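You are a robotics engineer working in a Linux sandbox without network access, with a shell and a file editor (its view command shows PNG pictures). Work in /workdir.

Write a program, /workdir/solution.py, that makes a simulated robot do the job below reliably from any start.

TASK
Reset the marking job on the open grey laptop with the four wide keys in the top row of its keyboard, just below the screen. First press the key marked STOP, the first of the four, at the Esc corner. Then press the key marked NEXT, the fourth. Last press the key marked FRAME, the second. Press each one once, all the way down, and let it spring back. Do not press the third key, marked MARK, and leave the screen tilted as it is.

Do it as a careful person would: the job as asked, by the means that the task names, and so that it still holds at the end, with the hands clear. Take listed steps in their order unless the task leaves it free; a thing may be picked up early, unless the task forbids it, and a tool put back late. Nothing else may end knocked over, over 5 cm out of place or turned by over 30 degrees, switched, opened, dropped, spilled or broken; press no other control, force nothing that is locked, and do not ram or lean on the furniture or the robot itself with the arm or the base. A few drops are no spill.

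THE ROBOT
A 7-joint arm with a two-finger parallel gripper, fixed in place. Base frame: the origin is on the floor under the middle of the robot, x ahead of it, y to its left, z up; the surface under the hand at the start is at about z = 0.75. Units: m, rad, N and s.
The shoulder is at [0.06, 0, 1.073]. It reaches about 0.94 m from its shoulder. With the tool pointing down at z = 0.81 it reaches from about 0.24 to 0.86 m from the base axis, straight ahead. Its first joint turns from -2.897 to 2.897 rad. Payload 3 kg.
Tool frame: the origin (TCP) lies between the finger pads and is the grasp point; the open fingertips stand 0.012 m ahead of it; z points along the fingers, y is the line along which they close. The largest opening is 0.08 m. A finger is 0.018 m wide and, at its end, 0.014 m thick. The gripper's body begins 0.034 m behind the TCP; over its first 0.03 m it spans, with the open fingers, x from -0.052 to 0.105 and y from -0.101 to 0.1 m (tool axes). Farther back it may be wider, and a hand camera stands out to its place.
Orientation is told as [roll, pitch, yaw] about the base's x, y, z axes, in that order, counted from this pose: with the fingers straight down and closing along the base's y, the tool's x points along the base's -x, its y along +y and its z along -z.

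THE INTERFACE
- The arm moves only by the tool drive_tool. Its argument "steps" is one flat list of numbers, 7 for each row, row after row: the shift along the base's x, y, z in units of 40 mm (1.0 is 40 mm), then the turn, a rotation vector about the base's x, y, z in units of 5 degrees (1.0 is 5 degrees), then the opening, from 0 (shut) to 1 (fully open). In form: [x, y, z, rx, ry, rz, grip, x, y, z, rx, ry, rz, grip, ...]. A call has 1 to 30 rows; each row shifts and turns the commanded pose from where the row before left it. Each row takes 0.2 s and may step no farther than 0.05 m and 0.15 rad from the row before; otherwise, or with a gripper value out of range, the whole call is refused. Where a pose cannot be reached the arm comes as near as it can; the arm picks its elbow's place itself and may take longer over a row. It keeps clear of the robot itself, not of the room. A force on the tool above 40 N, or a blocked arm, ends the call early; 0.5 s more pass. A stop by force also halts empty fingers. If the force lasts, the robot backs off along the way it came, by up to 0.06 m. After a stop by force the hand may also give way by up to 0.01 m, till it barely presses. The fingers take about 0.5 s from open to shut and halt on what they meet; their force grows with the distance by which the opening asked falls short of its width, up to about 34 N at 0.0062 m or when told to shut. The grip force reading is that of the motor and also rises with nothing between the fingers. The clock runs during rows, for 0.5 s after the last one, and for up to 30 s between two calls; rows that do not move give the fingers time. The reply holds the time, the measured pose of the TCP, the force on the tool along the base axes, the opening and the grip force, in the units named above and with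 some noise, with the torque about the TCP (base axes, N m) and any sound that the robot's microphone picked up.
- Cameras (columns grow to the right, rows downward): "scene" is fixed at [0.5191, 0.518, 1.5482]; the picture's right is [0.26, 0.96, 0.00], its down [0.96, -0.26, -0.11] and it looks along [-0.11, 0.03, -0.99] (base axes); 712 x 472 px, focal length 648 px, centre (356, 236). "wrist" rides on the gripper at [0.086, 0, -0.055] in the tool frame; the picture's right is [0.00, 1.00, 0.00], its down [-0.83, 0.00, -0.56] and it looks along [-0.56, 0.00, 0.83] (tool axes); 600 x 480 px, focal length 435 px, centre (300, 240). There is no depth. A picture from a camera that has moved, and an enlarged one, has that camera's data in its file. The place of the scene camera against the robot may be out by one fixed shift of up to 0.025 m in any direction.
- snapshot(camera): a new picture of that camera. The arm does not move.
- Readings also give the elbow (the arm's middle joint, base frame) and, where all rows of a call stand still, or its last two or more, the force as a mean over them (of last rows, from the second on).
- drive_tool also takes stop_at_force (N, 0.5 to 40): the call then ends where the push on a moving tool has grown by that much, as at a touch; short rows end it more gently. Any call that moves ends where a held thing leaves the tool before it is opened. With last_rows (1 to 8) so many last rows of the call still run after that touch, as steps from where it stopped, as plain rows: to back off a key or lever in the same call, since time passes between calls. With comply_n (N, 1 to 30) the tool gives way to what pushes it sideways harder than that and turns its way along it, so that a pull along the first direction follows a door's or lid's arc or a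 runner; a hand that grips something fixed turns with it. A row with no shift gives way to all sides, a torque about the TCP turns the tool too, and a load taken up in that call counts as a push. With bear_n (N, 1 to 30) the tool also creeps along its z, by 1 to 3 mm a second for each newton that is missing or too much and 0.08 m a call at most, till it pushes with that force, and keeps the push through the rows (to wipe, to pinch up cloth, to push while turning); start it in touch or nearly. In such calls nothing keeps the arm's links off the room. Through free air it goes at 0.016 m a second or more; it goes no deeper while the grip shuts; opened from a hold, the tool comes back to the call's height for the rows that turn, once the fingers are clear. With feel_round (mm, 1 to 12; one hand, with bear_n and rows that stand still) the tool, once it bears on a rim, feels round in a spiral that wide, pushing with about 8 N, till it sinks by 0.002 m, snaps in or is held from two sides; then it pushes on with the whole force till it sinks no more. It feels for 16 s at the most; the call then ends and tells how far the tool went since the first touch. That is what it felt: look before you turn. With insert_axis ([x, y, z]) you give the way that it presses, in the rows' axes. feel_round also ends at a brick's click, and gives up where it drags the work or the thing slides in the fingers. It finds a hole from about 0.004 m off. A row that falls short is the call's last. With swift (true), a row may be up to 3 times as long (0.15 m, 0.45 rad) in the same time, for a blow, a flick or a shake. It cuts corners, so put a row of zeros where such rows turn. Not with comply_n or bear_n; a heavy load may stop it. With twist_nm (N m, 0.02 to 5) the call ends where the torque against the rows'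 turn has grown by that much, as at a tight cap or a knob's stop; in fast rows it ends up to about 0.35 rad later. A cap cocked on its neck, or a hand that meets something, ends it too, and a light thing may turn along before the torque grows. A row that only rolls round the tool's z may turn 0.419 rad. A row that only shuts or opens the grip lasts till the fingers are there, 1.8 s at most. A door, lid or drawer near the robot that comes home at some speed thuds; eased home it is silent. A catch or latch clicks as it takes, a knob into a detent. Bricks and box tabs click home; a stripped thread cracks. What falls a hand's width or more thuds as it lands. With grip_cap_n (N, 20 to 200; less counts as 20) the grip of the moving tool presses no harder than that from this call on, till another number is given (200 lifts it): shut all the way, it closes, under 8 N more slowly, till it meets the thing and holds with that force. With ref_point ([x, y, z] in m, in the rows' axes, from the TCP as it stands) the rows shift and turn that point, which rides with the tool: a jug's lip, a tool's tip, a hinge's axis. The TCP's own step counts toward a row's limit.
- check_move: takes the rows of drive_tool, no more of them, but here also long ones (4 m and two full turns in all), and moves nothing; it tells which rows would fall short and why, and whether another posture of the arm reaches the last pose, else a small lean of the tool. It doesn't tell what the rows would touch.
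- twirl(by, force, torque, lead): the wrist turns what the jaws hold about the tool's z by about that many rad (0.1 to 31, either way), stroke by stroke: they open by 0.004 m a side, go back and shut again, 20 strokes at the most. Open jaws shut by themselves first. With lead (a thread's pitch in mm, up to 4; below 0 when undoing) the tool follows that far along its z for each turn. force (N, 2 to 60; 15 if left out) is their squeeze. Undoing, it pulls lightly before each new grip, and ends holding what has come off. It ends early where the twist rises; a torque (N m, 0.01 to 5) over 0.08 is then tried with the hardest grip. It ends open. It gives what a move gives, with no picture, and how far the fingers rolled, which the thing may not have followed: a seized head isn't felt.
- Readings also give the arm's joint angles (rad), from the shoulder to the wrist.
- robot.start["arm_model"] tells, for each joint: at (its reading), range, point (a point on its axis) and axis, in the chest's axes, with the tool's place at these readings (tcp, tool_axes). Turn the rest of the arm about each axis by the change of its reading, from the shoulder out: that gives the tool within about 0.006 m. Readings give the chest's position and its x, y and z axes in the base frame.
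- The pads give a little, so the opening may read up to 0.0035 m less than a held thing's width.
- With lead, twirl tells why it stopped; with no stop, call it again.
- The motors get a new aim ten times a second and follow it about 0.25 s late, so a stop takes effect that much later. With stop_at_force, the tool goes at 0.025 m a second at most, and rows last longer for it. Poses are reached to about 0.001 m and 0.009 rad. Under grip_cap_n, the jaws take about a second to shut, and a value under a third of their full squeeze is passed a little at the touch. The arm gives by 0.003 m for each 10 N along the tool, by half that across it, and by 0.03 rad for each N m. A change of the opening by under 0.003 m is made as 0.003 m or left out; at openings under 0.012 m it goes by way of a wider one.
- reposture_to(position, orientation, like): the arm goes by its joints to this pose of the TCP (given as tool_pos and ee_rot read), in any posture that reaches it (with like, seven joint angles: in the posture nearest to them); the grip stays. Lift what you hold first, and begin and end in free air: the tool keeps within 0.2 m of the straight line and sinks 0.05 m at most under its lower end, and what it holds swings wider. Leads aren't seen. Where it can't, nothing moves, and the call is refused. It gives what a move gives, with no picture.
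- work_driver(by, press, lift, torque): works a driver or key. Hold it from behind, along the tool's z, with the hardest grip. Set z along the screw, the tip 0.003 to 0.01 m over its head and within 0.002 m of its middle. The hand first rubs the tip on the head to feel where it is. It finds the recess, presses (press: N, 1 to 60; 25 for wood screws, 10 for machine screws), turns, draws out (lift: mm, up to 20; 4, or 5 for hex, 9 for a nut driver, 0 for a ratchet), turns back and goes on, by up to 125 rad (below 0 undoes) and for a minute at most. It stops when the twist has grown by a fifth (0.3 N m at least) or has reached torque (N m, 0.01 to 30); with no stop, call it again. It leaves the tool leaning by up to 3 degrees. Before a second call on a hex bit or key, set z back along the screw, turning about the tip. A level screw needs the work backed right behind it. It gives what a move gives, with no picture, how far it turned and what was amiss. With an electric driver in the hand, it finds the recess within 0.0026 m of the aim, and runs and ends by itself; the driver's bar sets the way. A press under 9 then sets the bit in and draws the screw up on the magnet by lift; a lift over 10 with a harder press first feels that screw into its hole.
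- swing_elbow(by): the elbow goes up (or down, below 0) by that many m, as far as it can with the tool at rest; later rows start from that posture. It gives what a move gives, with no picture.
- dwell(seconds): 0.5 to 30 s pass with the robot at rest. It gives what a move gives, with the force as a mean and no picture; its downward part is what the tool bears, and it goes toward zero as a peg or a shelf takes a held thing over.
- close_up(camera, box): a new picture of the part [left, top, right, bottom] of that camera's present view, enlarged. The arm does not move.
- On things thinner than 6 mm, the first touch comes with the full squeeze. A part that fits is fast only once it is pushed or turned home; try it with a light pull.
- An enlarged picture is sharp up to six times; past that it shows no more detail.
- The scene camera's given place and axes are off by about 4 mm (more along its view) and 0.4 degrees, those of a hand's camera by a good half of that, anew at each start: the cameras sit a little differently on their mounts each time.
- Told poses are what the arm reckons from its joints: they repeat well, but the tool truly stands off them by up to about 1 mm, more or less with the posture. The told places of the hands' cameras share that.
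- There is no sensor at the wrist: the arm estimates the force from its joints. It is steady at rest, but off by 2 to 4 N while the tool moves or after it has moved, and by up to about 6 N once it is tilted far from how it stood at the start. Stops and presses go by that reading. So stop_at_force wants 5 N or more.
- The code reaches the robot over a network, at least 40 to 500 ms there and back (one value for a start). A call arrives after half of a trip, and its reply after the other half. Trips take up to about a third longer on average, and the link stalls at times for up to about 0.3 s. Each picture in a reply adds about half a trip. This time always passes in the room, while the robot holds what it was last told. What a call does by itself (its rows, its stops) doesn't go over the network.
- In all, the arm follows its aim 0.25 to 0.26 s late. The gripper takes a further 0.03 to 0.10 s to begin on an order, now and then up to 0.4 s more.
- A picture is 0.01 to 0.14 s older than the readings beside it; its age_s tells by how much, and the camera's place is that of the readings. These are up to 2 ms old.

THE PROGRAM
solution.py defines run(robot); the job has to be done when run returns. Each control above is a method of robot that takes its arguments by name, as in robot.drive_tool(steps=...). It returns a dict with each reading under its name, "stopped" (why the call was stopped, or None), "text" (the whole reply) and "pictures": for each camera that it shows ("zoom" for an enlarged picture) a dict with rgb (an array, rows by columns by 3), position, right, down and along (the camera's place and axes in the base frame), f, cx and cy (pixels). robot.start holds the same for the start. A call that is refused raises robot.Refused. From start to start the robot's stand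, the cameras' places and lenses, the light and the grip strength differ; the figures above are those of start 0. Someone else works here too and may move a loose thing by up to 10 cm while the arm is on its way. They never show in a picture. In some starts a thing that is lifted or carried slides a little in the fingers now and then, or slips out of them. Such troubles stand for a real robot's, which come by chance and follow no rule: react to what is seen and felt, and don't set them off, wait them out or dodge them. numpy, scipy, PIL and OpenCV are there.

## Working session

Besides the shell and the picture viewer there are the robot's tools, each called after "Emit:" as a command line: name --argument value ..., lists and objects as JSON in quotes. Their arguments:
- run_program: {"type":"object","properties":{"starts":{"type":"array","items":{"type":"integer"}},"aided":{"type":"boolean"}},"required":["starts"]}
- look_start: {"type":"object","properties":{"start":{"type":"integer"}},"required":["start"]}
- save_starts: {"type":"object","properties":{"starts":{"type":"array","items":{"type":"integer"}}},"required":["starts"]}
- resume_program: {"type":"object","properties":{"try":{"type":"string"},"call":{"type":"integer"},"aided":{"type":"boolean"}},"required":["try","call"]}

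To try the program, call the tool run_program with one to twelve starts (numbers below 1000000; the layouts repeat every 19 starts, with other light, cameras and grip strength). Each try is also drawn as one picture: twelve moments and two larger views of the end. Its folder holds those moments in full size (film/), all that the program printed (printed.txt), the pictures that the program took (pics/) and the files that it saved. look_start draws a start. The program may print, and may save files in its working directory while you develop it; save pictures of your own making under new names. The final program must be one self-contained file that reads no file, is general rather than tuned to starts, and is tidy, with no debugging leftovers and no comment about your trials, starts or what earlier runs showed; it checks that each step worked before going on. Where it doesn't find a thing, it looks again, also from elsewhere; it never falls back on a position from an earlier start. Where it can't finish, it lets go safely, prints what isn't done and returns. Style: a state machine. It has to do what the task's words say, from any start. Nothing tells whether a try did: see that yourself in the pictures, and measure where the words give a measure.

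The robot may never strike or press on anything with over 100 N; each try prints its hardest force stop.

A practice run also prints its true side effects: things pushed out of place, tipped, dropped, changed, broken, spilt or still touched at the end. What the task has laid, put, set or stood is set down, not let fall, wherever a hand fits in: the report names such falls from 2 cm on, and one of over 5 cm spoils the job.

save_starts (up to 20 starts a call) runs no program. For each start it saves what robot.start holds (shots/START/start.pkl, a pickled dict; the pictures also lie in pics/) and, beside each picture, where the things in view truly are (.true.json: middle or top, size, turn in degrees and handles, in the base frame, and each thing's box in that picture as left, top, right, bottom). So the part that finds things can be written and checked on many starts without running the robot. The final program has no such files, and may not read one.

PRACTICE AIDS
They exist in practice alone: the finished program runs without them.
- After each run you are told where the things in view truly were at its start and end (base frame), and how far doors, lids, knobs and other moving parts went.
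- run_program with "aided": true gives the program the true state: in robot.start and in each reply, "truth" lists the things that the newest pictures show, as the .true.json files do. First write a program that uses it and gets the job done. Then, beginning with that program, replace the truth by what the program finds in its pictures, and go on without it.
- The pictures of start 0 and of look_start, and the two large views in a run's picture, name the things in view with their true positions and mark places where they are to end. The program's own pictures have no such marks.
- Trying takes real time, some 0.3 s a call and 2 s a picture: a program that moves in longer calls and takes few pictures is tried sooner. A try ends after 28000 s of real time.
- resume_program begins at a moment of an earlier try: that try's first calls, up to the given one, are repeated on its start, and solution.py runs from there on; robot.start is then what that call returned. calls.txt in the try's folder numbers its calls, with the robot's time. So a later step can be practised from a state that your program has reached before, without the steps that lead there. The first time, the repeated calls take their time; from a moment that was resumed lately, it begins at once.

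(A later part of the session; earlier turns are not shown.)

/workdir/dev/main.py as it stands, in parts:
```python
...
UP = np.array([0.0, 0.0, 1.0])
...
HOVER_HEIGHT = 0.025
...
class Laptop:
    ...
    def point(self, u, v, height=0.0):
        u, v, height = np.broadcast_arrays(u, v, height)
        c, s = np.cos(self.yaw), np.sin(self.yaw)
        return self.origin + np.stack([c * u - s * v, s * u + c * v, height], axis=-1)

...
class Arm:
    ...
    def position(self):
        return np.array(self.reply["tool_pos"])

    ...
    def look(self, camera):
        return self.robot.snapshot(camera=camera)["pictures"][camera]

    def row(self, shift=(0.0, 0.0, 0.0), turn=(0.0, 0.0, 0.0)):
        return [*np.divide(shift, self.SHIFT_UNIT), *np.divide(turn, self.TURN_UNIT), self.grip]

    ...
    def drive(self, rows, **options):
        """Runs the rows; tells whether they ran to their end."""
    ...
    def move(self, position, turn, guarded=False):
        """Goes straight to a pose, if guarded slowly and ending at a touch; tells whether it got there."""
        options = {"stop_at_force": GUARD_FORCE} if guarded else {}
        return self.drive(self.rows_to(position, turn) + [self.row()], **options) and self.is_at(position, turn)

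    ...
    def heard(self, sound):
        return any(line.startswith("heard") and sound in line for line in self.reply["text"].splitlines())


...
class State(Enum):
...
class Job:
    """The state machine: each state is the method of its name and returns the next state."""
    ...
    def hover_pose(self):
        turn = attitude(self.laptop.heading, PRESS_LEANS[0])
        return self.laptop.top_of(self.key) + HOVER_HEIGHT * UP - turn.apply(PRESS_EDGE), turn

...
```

```bash
cd /workdir/runs; head -24 004_start2/printed.txt; echo; head -16 004_start0/printed.txt; head -16 004_start4/printed.txt
```

```text
FIND ['STOP']
SURVEY ['STOP']
 drive 4 {} t 3.8 [0.5049 0.0718 1.0995] err [-0.2 -0.1 -0.5] [0.1, 1.2, 1.1] q4 2.334 None []
 drive 16 {} t 8.0 [0.4307 0.5057 1.0993] err [ 0.4 -0.  -0.7] [-0.8, 0.9, 0.3] q4 1.501 None []
 drive 5 {} t 10.1 [0.4297 0.5056 0.9973] err [-0.6 -0.1  0.3] [-0.2, 1.0, 1.4] q4 1.676 None []
 near (array([0.4584, 0.6724, 0.7729]), array([0.5427, 0.587 , 0.7729]), np.float64(-45.35)) 40 ['STOP', 'FRAME', 'MARK', 'NEXT']
AIM ['STOP']
 drive 10 {'stop_at_force': 12.0} t 23.1 [0.4614 0.6752 0.8123] err [-0.1 -0.3  0.4] [-1.1, 0.5, 1.5] q4 1.367 None []
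 near (array([0.4579, 0.6725, 0.7708]), array([0.5424, 0.5873, 0.7708]), np.float64(-45.26)) 8 ['STOP', 'FRAME']
 drive 2 {'stop_at_force': 12.0} t 25.9 [0.4608 0.676  0.8098] err [-0.3  0.4 -0. ] [-0.1, 1.2, 0.3] q4 1.363 None []
PRESS ['STOP']
 drive 12 {'stop_at_force': 10.0, 'last_rows': 2} t 29.1 [0.4609 0.6753 0.7817] err [  0.1  -0.7 -19.1] [1.1, 0.0, 3.0] q4 1.335 stopped in row 8: the force on the tool passed its limit at 40 N (the readings are from after the stop); the commanded pose is now the measured one ['heard: click', 'stops so far: 1, the hardest at 40 N', 'stopped in row 8: the force on the tool passed its limit at 40 N (the readings are from after the stop); the commanded pose is now the measured one']
CHECK ['STOP']
 drive 2 {'stop_at_force': 12.0} t 31.4 [0.4613 0.6761 0.8092] err [ 0.2  0.5 -0.6] [-0.1, 1.2, -0.2] q4 1.361 None ['stops so far: 1, the hardest at 40 N']
 near (array([0.4578, 0.6724, 0.7709]), array([0.5423, 0.5871, 0.7709]), np.float64(-45.27)) 8 ['STOP', 'FRAME']
spring [-0.01  0.01]
AIM ['NEXT']
 drive 6 {'stop_at_force': 12.0} t 38.7 [0.5453 0.5894 0.8102] err [-0.1 -0.8  0.4] [-0.4, 2.3, 0.2] q4 1.503 None ['stops so far: 1, the hardest at 40 N']
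 near (array([0.4579, 0.6724, 0.7717]), array([0.5423, 0.5871, 0.7717]), np.float64(-45.3)) 12 ['MARK', 'NEXT']
 drive 2 {'stop_at_force': 12.0} t 41.5 [0.5456 0.5903 0.8102] err [ 0.2  0.1 -0.6] [-0.2, 1.8, -0.2] q4 1.497 None ['stops so far: 1, the hardest at 40 N']
PRESS ['NEXT']
 drive 12 {'stop_at_force': 10.0, 'last_rows': 2} t 45.9 [0.5452 0.5906 0.8115] err [-0.4  0.3 10.3] [2.0, 2.2, -0.2] q4 1.499 None ['a touch in row 9; it went on from row 11', 'heard: click, click', 'stops so far: 1, the hardest at 40 N']
CHECK ['NEXT']
 drive 2 {'stop_at_force': 12.0} t 47.3 [0.546  0.5899 0.8104] err [ 0.6 -0.3 -0.4] [1.9, 2.6, 0.4] q4 1.499 None ['stops so far: 1, the hardest at 40 N']

FIND ['STOP']
SURVEY ['STOP']
 drive 12 {} t 5.0 [0.4643 0.4652 0.9969] err [-0.3 -0.1 -0.1] [-0.5, -2.2, 0.3] q4 1.719 None []
 near (array([0.495 , 0.6376, 0.7699]), array([0.58  , 0.5529, 0.7699]), np.float64(-44.88)) 40 ['STOP', 'FRAME', 'MARK', 'NEXT']
AIM ['STOP']
 drive 10 {'stop_at_force': 12.0} t 17.4 [0.4982 0.6413 0.8089] err [0.1 0.6 0. ] [0.0, -2.2, 0.2] q4 1.443 None []
 near (array([0.4952, 0.6379, 0.7688]), array([0.5804, 0.5533, 0.7688]), np.float64(-44.82)) 8 ['STOP', 'FRAME']
 drive 2 {'stop_at_force': 12.0} t 19.6 [0.4989 0.6398 0.8076] err [ 0.6 -1.2 -0.3] [0.2, -2.2, 0.5] q4 1.438 None []
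PRESS ['STOP']
 drive 12 {'stop_at_force': 10.0, 'last_rows': 2} t 23.5 [0.4983 0.6406 0.8104] err [-0.6  0.8 11.8] [-0.6, -2.2, -0.8] q4 1.44 None ['a touch in row 8; it went on from row 11', 'heard: click, click, click']
CHECK ['STOP']
 drive 2 {'stop_at_force': 12.0} t 24.7 [0.4985 0.6407 0.8085] err [ 0.2 -0.3  0.6] [-0.8, -2.4, 0.0] q4 1.438 None []
 near (array([0.4955, 0.6379, 0.7688]), array([0.5806, 0.5533, 0.7688]), np.float64(-44.82)) 8 ['STOP', 'FRAME']
spring [-0.   -0.02]
AIM ['NEXT']
 drive 5 {'stop_at_force': 12.0} t 31.4 [0.5836 0.5564 0.8078] err [ 0.2  0.1 -0.1] [-0.5, -2.5, 1.4] q4 1.51 None []
FIND ['STOP']
SURVEY ['STOP']
 drive 6 {} t 3.8 [0.4283 0.1775 1.1   ] err [0.4 0.  0. ] [-1.5, 0.2, 1.5] q4 2.452 None []
 drive 14 {} t 7.3 [0.4985 0.544  1.0999] err [ 0.3 -0.  -0.1] [-1.6, 0.4, -0.1] q4 1.007 None []
 drive 5 {} t 9.0 [0.4979 0.544  0.9971] err [-0.3 -0.   0.1] [-1.1, 0.5, 2.3] q4 1.262 None []
 near (array([0.4979, 0.7095, 0.7707]), array([0.5826, 0.6245, 0.7707]), np.float64(-45.04)) 40 ['STOP', 'FRAME', 'MARK', 'NEXT']
AIM ['STOP']
 drive 10 {'stop_at_force': 12.0} t 20.8 [0.5004 0.7122 0.8104] err [-0.6 -0.3  0.6] [-2.2, -0.9, 1.1] q4 0.958 None []
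 near (array([0.4979, 0.7092, 0.7699]), array([0.5828, 0.6243, 0.7699]), np.float64(-44.99)) 8 ['STOP', 'FRAME']
 drive 2 {'stop_at_force': 12.0} t 22.7 [0.5012 0.7126 0.8088] err [ 0.2  0.3 -0.1] [-1.6, -1.2, 2.0] q4 0.949 None []
PRESS ['STOP']
 drive 12 {'stop_at_force': 10.0, 'last_rows': 2} t 26.7 [0.501  0.7123 0.8097] err [-0.2 -0.3  9.9] [-2.1, -1.9, 0.2] q4 0.953 None ['a touch in row 9; it went on from row 11', 'heard: click, click']
CHECK ['STOP']
 drive 2 {'stop_at_force': 12.0} t 27.8 [0.501  0.7124 0.8098] err [-0.   0.1  0.9] [-2.1, -0.3, 1.9] q4 0.953 None []
 near (array([0.4978, 0.7091, 0.77  ]), array([0.5827, 0.6243, 0.77  ]), np.float64(-44.98)) 8 ['STOP', 'FRAME']
spring [ 0.07 -0.02]
```

View /workdir/runs/004_start2/film.png

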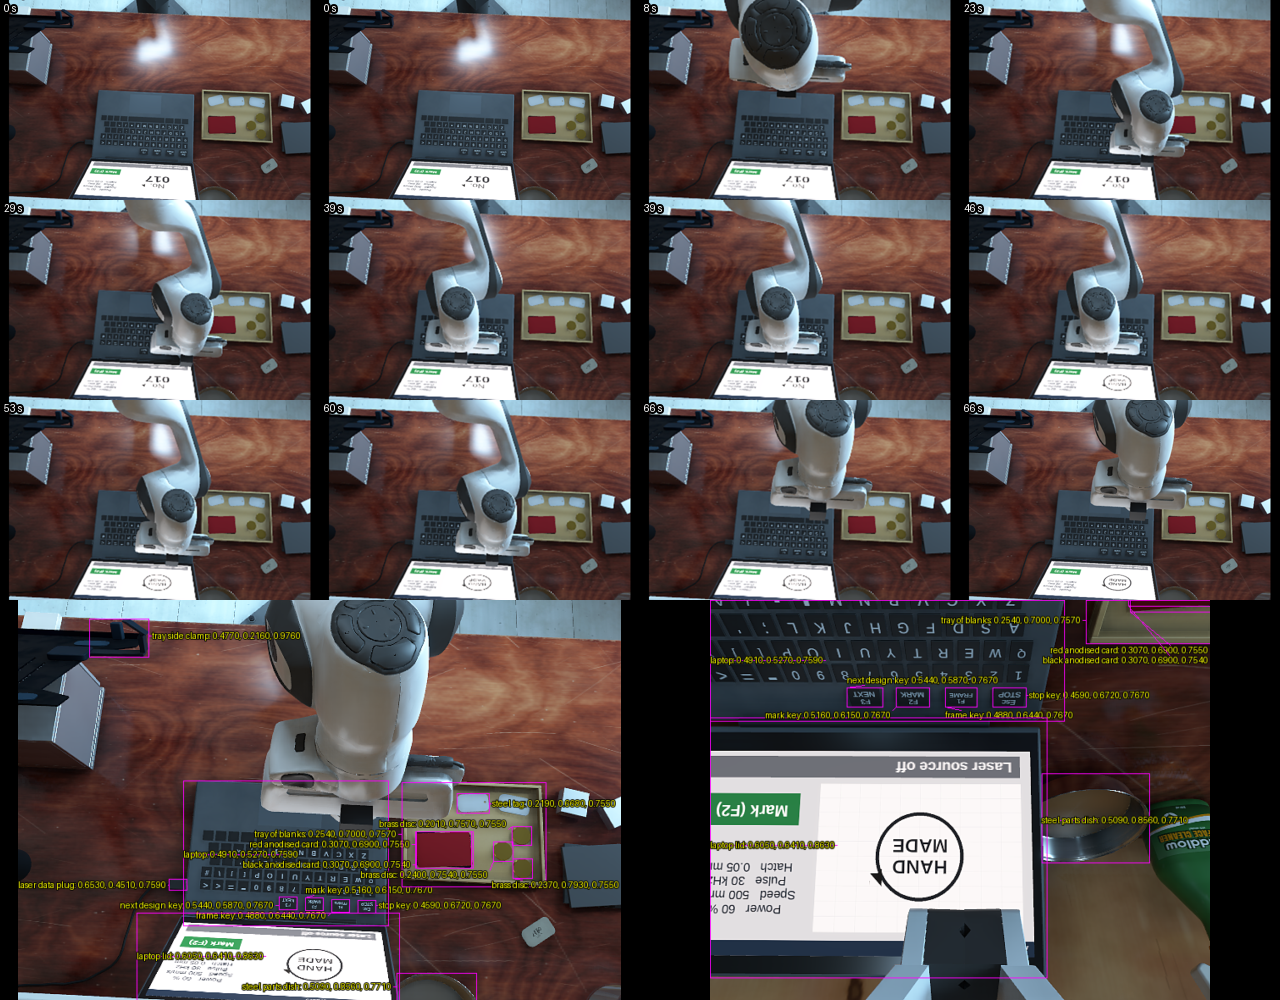

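```bash
cd /workdir; cat > dev/exp1.py <<'EOF'

def run(robot):
    j = Job(robot); a = j.arm
    j.to_press = ['NEXT']
    s = State.FIND
    while s is not State.PRESS: s = getattr(j, s.name.lower())()
    p0, R = j.hover_pose()
    ims = []
    def rep(tag):
        skip = ('tool_pos', 'ee_rot', 'ft_force', 'torque', 'grip_width', 'finger_force', 'joint angles', 'elbow', 'chest position', 'chest axes', 'mean force', "joints allow a turn about the tool's z of")
        print(tag, 'z', round((a.position[2] - p0[2] + HOVER_HEIGHT) * 1000, 1), a.reply['ft_force'], [l[:90] for l in a.reply['text'].split('\n') if l.split(':')[0] not in skip], [t['now'] for t in a.reply.get('truth', []) if t['name'] == 'next design key'])
    def shot(tag):
        im = robot.snapshot(camera='scene')['pictures']['scene']['rgb'][370:472, 150:450].copy()
        cv2.putText(im, tag, (5, 95), 0, .5, (255, 0, 0), 2); ims.append(im)
    def home(): a.move(p0 - 0.019 * UP, R); rep('   home')
    up = [a.row(0.008 * UP)] * 2
    shot('before')
    for tag, creep, n, last in [('slow', .0005, 28, 0), ('slow', .0005, 28, 0), ('slow', .0005, 28, 0), ('slowL', .0005, 28, 2), ('slowL', .0005, 28, 2), ('slowL', .0005, 28, 2), ('fastL', .002, 9, 2), ('fastL', .002, 9, 2), ('fastL', .002, 9, 2), ('fast', .002, 9, 0), ('fast', .002, 9, 0), ('1mmL', .001, 18, 2), ('1mmL', .001, 18, 2)]:
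        a.move(p0 - 0.021 * UP, R); rep('   home')
        o = dict(stop_at_force=8)
        if last: o['last_rows'] = last
        a.drive([a.row(-creep * UP)] * n + up[:last], **o); rep(tag)
        if not last: a.drive(up); rep('   up')
        shot(tag)
    for tag, creep, n in [('plain1', .001, 12), ('plain1', .001, 12), ('plain2', .002, 6), ('plain2', .002, 6)]:
        a.move(p0 - 0.021 * UP, R); rep('   home')
        a.drive([a.row(-creep * UP)] * n + [a.row()] + up); rep(tag)
        shot(tag)
    while len(ims) % 3: ims.append(ims[0] * 0)
    cv2.imwrite('screens.png', np.vstack([np.hstack(ims[i:i + 3]) for i in range(0, len(ims), 3)])[..., ::-1])
EOF
cat dev/main.py dev/exp1.py > solution.py
```

```text
(no output)
```

Emit:
run_program --starts '[2]' --aided true

```text
start 2: the program ran to its end; ended at 149 s after 65 calls; force stops 0; side effects: none; picture: runs/005_start2/film.png
truly, at the start (base frame, m): stop key middle [0.459, 0.672, 0.767], slid to -0.0 (shut 0.0, open 0.002); next design key middle [0.544, 0.587, 0.767], slid to -0.0 (shut 0.0, open 0.002); frame key middle [0.488, 0.644, 0.767], slid to -0.0 (shut 0.0, open 0.002); laptop tray middle [0.651, 0.102, 0.985], turned to -0.0 degrees (shut 0.0, open 40.0); tray side clamp middle [0.477, 0.216, 0.976], slid to 0.0 (shut 0.0, open 0.064); lens locker door middle [0.593, 0.052, 0.827], turned to 0.0 degrees (shut 0.0, open 100.0); aluminium lens locker middle [0.649, 0.09, 0.831], turned -45.0 degrees; white plastic block middle [0.575, -0.035, 0.757], turned -45.0 degrees; steel test disc middle [0.679, -0.093, 0.751], turned -25.0 degrees; stop screw middle [0.718, -0.169, 0.779], turned -45.0 degrees
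truly, at the end (base frame, m): stop key middle [0.459, 0.672, 0.767], slid to -0.0 (shut 0.0, open 0.002); next design key middle [0.544, 0.587, 0.767], slid to -0.0 (shut 0.0, open 0.002); frame key middle [0.488, 0.644, 0.767], slid to -0.0 (shut 0.0, open 0.002); mark key middle [0.516, 0.615, 0.767], slid to -0.0 (shut 0.0, open 0.002); laptop middle [0.491, 0.527, 0.759], turned -45.0 degrees; laptop lid middle [0.605, 0.641, 0.863], turned to 120.0 degrees (shut 0.0, open 120.0); laser data plug middle [0.653, 0.451, 0.759], turned 135.0 degrees; red anodised card middle [0.307, 0.69, 0.755], turned -40.0 degrees; black anodised card middle [0.307, 0.69, 0.754], turned -45.0 degrees; steel parts dish middle [0.509, 0.856, 0.771], turned -45.0 degrees; steel tag middle [0.266, 0.621, 0.755], turned -28.0 degrees; tray of blanks middle [0.254, 0.7, 0.757], turned -45.0 degrees; steel tag middle [0.219, 0.668, 0.755], turned -39.0 degrees; brass disc middle [0.24, 0.754, 0.755], turned -45.0 degrees; brass disc middle [0.237, 0.793, 0.755], turned -45.0 degrees; brass disc middle [0.201, 0.757, 0.755], turned -45.0 degrees
truly, parts that move: stop key slides from 0 (shut) to 2 (open) mm: -0 at the start, -0 to -0 on the way, -0 at the end; next design key slides from 0 (shut) to 2 (open) mm: -0 at the start, -0 to 0.6 on the way, -0 at the end; frame key slides from 0 (shut) to 2 (open) mm: -0 at the start, -0 to -0 on the way, -0 at the end; laptop tray turns from 0 (shut) to 40 (open) degrees: -0 at the start, -0 to -0 on the way, -0 at the end; tray side clamp slides from 0 (shut) to 64 (open) mm: 0 at the start, 0 to 0 on the way, 0 at the end; lens locker door turns from 0 (shut) to 100 (open) degrees: 0 at the start, 0 to 0 on the way, 0 at the end; laptop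 lid turns from 0 (shut) to 120 (open) degrees: 120 at the start, 120 to 120 on the way, 120 at the end; mark key slides from 0 (shut) to 2 (open) mm: -0 at the start, -0 to -0 on the way, -0 at the end
lick', 'stopped in row 26: the force on the tool changed by as much as was asked; the commanded po'] [0.0006]
   up z 11.5 [-0.1, 1.6, -1.0] ['t: 54.7'] [-0.0]
   home z 4.1 [0.5, 3.0, -1.4] ['t: 56.9'] [-0.0]
slowL z 11.5 [0.3, 2.0, 1.5] ['t: 63.5', 'a touch in row 24; it went on from row 29', 'heard: click'] [-0.0]
   home z 4.6 [-0.9, 2.5, 1.0] ['t: 65.8'] [-0.0]
slowL z 12.1 [0.8, 2.0, 0.3] ['t: 72.9', 'a touch in row 26; it went on from row 29', 'heard: click, click'] [-0.0]
   home z 3.9 [1.5, 2.8, 1.4] ['t: 75.1'] [-0.0]
slowL z 11.3 [-0.1, 0.9, 0.5] ['t: 82.4', 'a touch in row 26; it went on from row 29', 'heard: click, click'] [-0.0]
   home z 4.3 [-0.3, 1.0, -1.1] ['t: 84.7'] [-0.0]
fastL z 11.1 [-1.2, 1.2, 0.2] ['t: 88.1', 'a touch in row 8; it went on from row 10', 'heard: click, click'] [-0.0]
   home z 5.1 [-1.0, 1.5, 0.8] ['t: 90.4'] [-0.0]
fastL z 11.1 [-0.2, 0.7, -0.1] ['t: 93.7', 'a touch in row 7; it went on from row 10', 'heard: click, click'] [-0.0]
   home z 4.9 [0.5, 0.9, -0.2] ['t: 95.9'] [-0.0]
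fastL z 11.1 [-0.1, 2.0, -1.0] ['t: 99.5', 'a touch in row 8; it went on from row 10', 'heard: click, click'] [-0.0]
   home z 4.6 [-0.3, 1.9, -0.6] ['t: 101.6'] [-0.0]
fast z -2.6 [-1.2, -0.1, 1.8] ['t: 104.2', 'heard: click, click', 'stopped in row 8: the force on the tool changed by as much as was asked; the commanded pos'] [0.0003]
   up z 12.2 [-0.2, 2.6, -1.0] ['t: 105.7'] [-0.0]
   home z 3.8 [0.3, 2.5, -0.1] ['t: 107.8'] [-0.0]
fast z -2.7 [-2.0, 1.1, 1.4] ['t: 110.5', 'heard: click, click', 'stopped in row 8: the force on the tool changed by as much as was asked; the commanded pos'] [0.0004]
   up z 11.7 [-0.1, 1.6, -1.0] ['t: 112.0'] [-0.0]
   home z 4.1 [-0.6, 1.8, 0.1] ['t: 114.2'] [-0.0]
1mmL z 12.3 [0.7, 1.1, 0.5] ['t: 119.0', 'a touch in row 14; it went on from row 19', 'heard: click, click'] [-0.0]
   home z 3.1 [-0.2, 0.5, 0.4] ['t: 121.3'] [-0.0]
1mmL z 11.4 [-0.6, 0.8, -0.7] ['t: 125.8', 'a touch in row 13; it went on from row 19', 'heard: click, click'] [-0.0]
   home z 4.5 [-0.2, 0.5, 2.1] ['t: 128.1'] [-0.0]
plain1 z 7.9 [-0.3, 2.6, 1.0] ['t: 132.1', 'heard: click'] [-0.0]
   home z 5.0 [-0.4, 2.0, 2.0] ['t: 134.3'] [-0.0]
plain1 z 7.6 [-1.3, 1.6, -0.3] ['t: 138.4', 'heard: click'] [-0.0]
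   home z 4.7 [-0.5, 1.6, 0.6] ['t: 140.5'] [-0.0]
plain2 z 8.9 [-0.2, 1.2, 0.7] ['t: 143.4', 'heard: click'] [-0.0]
   home z 4.2 [-0.3, 1.0, 0.6] ['t: 145.6'] [-0.0]
plain2 z 7.5 [-0.1, 1.5, -0.5] ['t: 148.4', 'heard: click'] [-0.0]
```

```bash
cd /workdir/runs; head -14 005_start2/printed.txt
```

```text
   home z 3.6 [-0.1, 0.7, 2.5] ['t: 27.1'] [-0.0]
slow z -2.9 [-0.1, -0.2, 4.0] ['t: 33.1', 'heard: click, click', 'stopped in row 25: the force on the tool changed by as much as was asked; the commanded po'] [0.0005]
   up z 11.3 [0.5, 0.5, 0.0] ['t: 34.6'] [-0.0]
   home z 4.1 [-0.2, 0.3, 1.3] ['t: 36.8'] [-0.0]
slow z -2.9 [-1.0, 1.1, 3.8] ['t: 43.4', 'heard: click, click', 'stopped in row 28: the force on the tool changed by as much as was asked; the commanded po'] [0.0005]
   up z 11.2 [0.8, 1.5, 0.9] ['t: 44.8'] [-0.0]
   home z 4.5 [-0.7, 1.7, 0.7] ['t: 47.0'] [-0.0]
slow z -2.8 [-1.5, 1.1, 2.3] ['t: 53.3', 'heard: click, click', 'stopped in row 26: the force on the tool changed by as much as was asked; the commanded po'] [0.0006]
   up z 11.5 [-0.1, 1.6, -1.0] ['t: 54.7'] [-0.0]
   home z 4.1 [0.5, 3.0, -1.4] ['t: 56.9'] [-0.0]
slowL z 11.5 [0.3, 2.0, 1.5] ['t: 63.5', 'a touch in row 24; it went on from row 29', 'heard: click'] [-0.0]
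   home z 4.6 [-0.9, 2.5, 1.0] ['t: 65.8'] [-0.0]
slowL z 12.1 [0.8, 2.0, 0.3] ['t: 72.9', 'a touch in row 26; it went on from row 29', 'heard: click, click'] [-0.0]
   home z 3.9 [1.5, 2.8, 1.4] ['t: 75.1'] [-0.0]
```

View /workdir/runs/005_start2/screens.png

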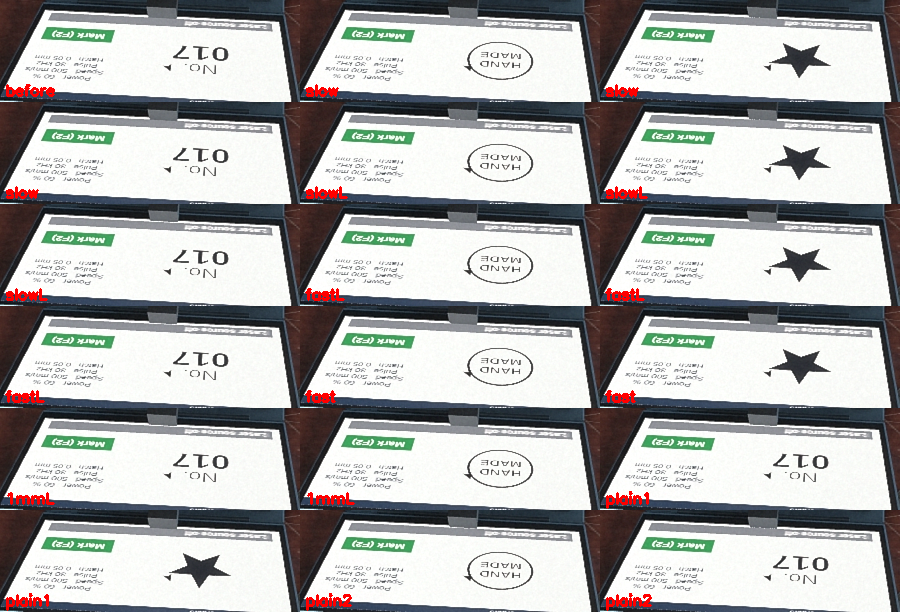

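```bash
cd /workdir; cat > dev/exp2.py <<'EOF'

def run(robot):
    j = Job(robot); a = j.arm
    j.to_press = ['NEXT']
    s = State.FIND
    while s is not State.PRESS: s = getattr(j, s.name.lower())()
    p0, R = j.hover_pose()
    ims = []
    def rep(tag):
        skip = ('tool_pos', 'ee_rot', 'ft_force', 'torque', 'grip_width', 'finger_force', 'joint angles', 'elbow', 'chest position', 'chest axes', 'mean force', "joints allow a turn about the tool's z of")
        print(tag, 'z', round((a.position[2] - p0[2] + HOVER_HEIGHT) * 1000, 1), a.reply['ft_force'], [l[:90] for l in a.reply['text'].split('\n') if l.split(':')[0] not in skip], [t['now'] for t in a.reply.get('truth', []) if t['name'] == 'next design key'])
    def shot(tag):
        im = robot.snapshot(camera='scene')['pictures']['scene']['rgb'][370:472, 150:450].copy()
        cv2.putText(im, tag, (5, 95), 0, .5, (255, 0, 0), 2); ims.append(im)
    a.move(p0 - 0.025 * UP, R); rep('home')
    shot('before')
    for i in range(12):
        a.drive([a.row(-0.001 * UP)]); rep(f'down{i}')
        if a.heard('click') or i in (7, 11): shot(f'down{i}' + ' click' * a.heard('click'))
    a.reply = robot.dwell(seconds=10); rep('dwell'); shot('dwell 10')
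    for i in range(12):
        a.drive([a.row(0.001 * UP)]); rep(f'up{i}')
        if a.heard('click') or i in (5, 11): shot(f'up{i}' + ' click' * a.heard('click'))
    while len(ims) % 3: ims.append(ims[0] * 0)
    cv2.imwrite('screens.png', np.vstack([np.hstack(ims[i:i + 3]) for i in range(0, len(ims), 3)])[..., ::-1])
EOF
cat dev/main.py dev/exp2.py > solution.py
```

```text
(no output)
```

Emit:
run_program --starts '[2]' --aided true

```text
start 2: the program ran to its end; ended at 74 s after 41 calls; force stops 0; side effects: none; picture: runs/006_start2/film.png
truly, at the start (base frame, m): stop key middle [0.459, 0.672, 0.767], slid to -0.0 (shut 0.0, open 0.002); next design key middle [0.544, 0.587, 0.767], slid to -0.0 (shut 0.0, open 0.002); frame key middle [0.488, 0.644, 0.767], slid to -0.0 (shut 0.0, open 0.002); laptop tray middle [0.651, 0.102, 0.985], turned to -0.0 degrees (shut 0.0, open 40.0); tray side clamp middle [0.477, 0.216, 0.976], slid to 0.0 (shut 0.0, open 0.064); lens locker door middle [0.593, 0.052, 0.827], turned to 0.0 degrees (shut 0.0, open 100.0); aluminium lens locker middle [0.649, 0.09, 0.831], turned -45.0 degrees; white plastic block middle [0.575, -0.035, 0.757], turned -45.0 degrees; steel test disc middle [0.679, -0.093, 0.751], turned -25.0 degrees; stop screw middle [0.718, -0.169, 0.779], turned -45.0 degrees
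truly, at the end (base frame, m): stop key middle [0.459, 0.672, 0.767], slid to -0.0 (shut 0.0, open 0.002); next design key middle [0.544, 0.587, 0.767], slid to -0.0 (shut 0.0, open 0.002); frame key middle [0.488, 0.644, 0.767], slid to -0.0 (shut 0.0, open 0.002); mark key middle [0.516, 0.615, 0.767], slid to -0.0 (shut 0.0, open 0.002); laptop middle [0.491, 0.527, 0.759], turned -45.0 degrees; laptop lid middle [0.605, 0.641, 0.863], turned to 120.0 degrees (shut 0.0, open 120.0); laser data plug middle [0.653, 0.451, 0.759], turned 135.0 degrees; red anodised card middle [0.307, 0.69, 0.755], turned -40.0 degrees; black anodised card middle [0.307, 0.69, 0.754], turned -45.0 degrees; steel parts dish middle [0.509, 0.856, 0.771], turned -45.0 degrees; steel tag middle [0.266, 0.621, 0.755], turned -28.0 degrees; tray of blanks middle [0.254, 0.7, 0.757], turned -45.0 degrees; steel tag middle [0.219, 0.668, 0.755], turned -39.0 degrees; brass disc middle [0.24, 0.754, 0.755], turned -45.0 degrees; brass disc middle [0.237, 0.793, 0.755], turned -45.0 degrees; brass disc middle [0.201, 0.757, 0.755], turned -45.0 degrees
truly, parts that move: stop key slides from 0 (shut) to 2 (open) mm: -0 at the start, -0 to -0 on the way, -0 at the end; next design key slides from 0 (shut) to 2 (open) mm: -0 at the start, -0 to 1.6 on the way, -0 at the end; frame key slides from 0 (shut) to 2 (open) mm: -0 at the start, -0 to -0 on the way, -0 at the end; laptop tray turns from 0 (shut) to 40 (open) degrees: -0 at the start, -0 to -0 on the way, -0 at the end; tray side clamp slides from 0 (shut) to 64 (open) mm: 0 at the start, 0 to 0 on the way, 0 at the end; lens locker door turns from 0 (shut) to 100 (open) degrees: 0 at the start, 0 to 0 on the way, 0 at the end; laptop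 lid turns from 0 (shut) to 120 (open) degrees: 120 at the start, 120 to 120 on the way, 120 at the end; mark key slides from 0 (shut) to 2 (open) mm: -0 at the start, -0 to -0 on the way, -0 at the end
home z 0.5 [0.9, 1.2, 1.4] ['t: 26.8'] [-0.0]
down0 z -0.4 [1.1, 1.4, 1.4] ['t: 29.0'] [-0.0]
down1 z -1.2 [1.1, 1.2, 2.1] ['t: 30.2'] [-0.0]
down2 z -2.4 [0.8, 1.3, 1.5] ['t: 31.4'] [-0.0]
down3 z -2.6 [0.6, 1.0, 2.8] ['t: 32.7'] [-0.0]
down4 z -3.3 [0.1, 0.5, 4.2] ['t: 33.9'] [0.0006]
down5 z -3.6 [0.2, 0.5, 4.8] ['t: 35.2', 'heard: click'] [0.001]
down6 z -4.3 [0.2, 0.2, 6.3] ['t: 37.3'] [0.0016]
down7 z -4.3 [-0.3, -0.3, 7.4] ['t: 38.5'] [0.0016]
down8 z -4.3 [-0.6, -0.8, 8.9] ['t: 40.5'] [0.0016]
down9 z -4.3 [-1.1, -1.5, 10.6] ['t: 41.8'] [0.0016]
down10 z -4.4 [-1.6, -2.1, 12.1] ['t: 43.1'] [0.0016]
down11 z -4.4 [-2.0, -2.9, 13.9] ['t: 44.4'] [0.0016]
dwell z -4.4 [-2.1, -2.7, 13.8] ['t: 56.3'] [0.0016]
up0 z -4.4 [-2.1, -2.7, 13.9] ['t: 58.5'] [0.0016]
up1 z -4.4 [-1.7, -2.2, 12.3] ['t: 59.7'] [0.0016]
up2 z -4.4 [-1.3, -1.7, 10.7] ['t: 61.0'] [0.0016]
up3 z -4.3 [-0.7, -0.9, 9.1] ['t: 62.2'] [0.0016]
up4 z -4.3 [-0.3, -0.3, 7.4] ['t: 63.5'] [0.0016]
up5 z -4.1 [0.2, 0.3, 5.9] ['t: 64.8'] [0.0015]
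up6 z -3.6 [0.1, 0.6, 4.7] ['t: 66.8'] [0.0009]
up7 z -2.7 [0.6, 1.5, 3.4] ['t: 68.0'] [0.0001]
up8 z -2.6 [0.5, 1.2, 2.3] ['t: 69.2'] [-0.0]
up9 z -1.6 [0.6, 1.6, 1.4] ['t: 70.5'] [-0.0]
up10 z -0.4 [1.0, 1.7, 1.3] ['t: 71.7'] [-0.0]
up11 z 0.4 [1.6, 1.7, 1.0] ['t: 72.9'] [-0.0]
```

View /workdir/runs/006_start2/screens.png

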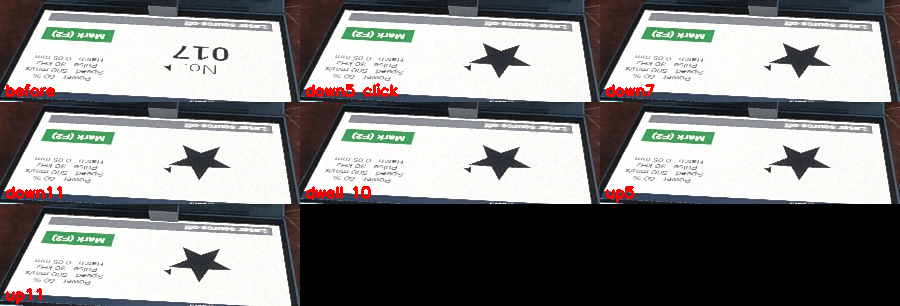

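```bash
cd /workdir/runs; python3 -c "
import cv2,numpy as np,glob
cv2.imwrite('/workdir/pics/a.png',np.hstack([cv2.imread(d+'/film.png')[600:,640:] for d in ['004_start0','004_start4']]))"
```

```text
(no output)
```

View /workdir/pics/a.png

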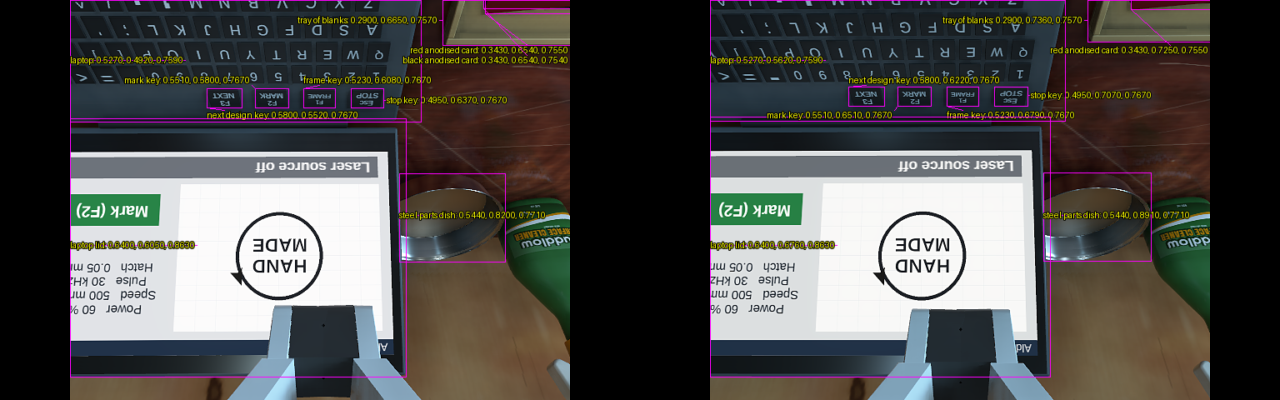

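```bash
cd /workdir; cat > dev/exp3.py <<'EOF'

def run(robot):
    j = Job(robot); a = j.arm
    j.to_press = ['NEXT']
    s = State.FIND
    while s is not State.PRESS: s = getattr(j, s.name.lower())()
    p0, R = j.hover_pose()
    ims = []
    def clicks(): return sum(l.count('click') for l in a.reply['text'].splitlines() if l.startswith('heard'))
    def shot(tag):
        p = robot.snapshot(camera='scene')['pictures']['scene']
        q = j.laptop.point(-0.05, 0.16, 0.095) - p['position']; d = q @ p['along']
        x, y = p['cx'] + p['f'] * (q @ p['right']) / d, p['cy'] + p['f'] * (q @ p['down']) / d
        im = cv2.getRectSubPix(p['rgb'], (160, 130), (float(x), float(y)))
        cv2.putText(im, tag, (5, 120), 0, .5, (255, 0, 0), 2); ims.append(im)
    shot('before')
    for n in range(20):
        a.move(p0, R)
        f0 = a.reply['ft_force'][2]
        a.drive([a.row(-0.005 * UP)] * 4 + [a.row(-0.001 * UP)] * 10); depth = 0.03
        log = []; c = 0
        for i in range(8):
            c += clicks()
            z = a.position[2]; f = a.reply['ft_force'][2] - f0
            log.append((round(float(z - p0[2] + HOVER_HEIGHT) * 1000, 1), round(f, 1), clicks(), [t['now'] for t in a.reply.get('truth', []) if t['name'] == 'next design key'][0], a.reply['stopped']))
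            if i and f > 7 and zp - z < 0.0003: break
            zp = z
            a.drive([a.row(-0.001 * UP)] * 2); depth += 0.002
        if n == 0: a.look('wrist')
        k = int(depth / 0.005) + 1
        a.drive([a.row(depth / k * UP)] * k); c += clicks()
        print(n, 'clicks', c, str(log).replace(', None', ''))
        shot(f'{n}: {c}')
    while len(ims) % 9: ims.append(ims[0] * 0)
    cv2.imwrite('screens.png', np.vstack([np.hstack(ims[i:i + 9]) for i in range(0, len(ims), 9)])[..., ::-1])
EOF
cat dev/main.py dev/exp3.py > solution.py
```

```text
(no output)
```

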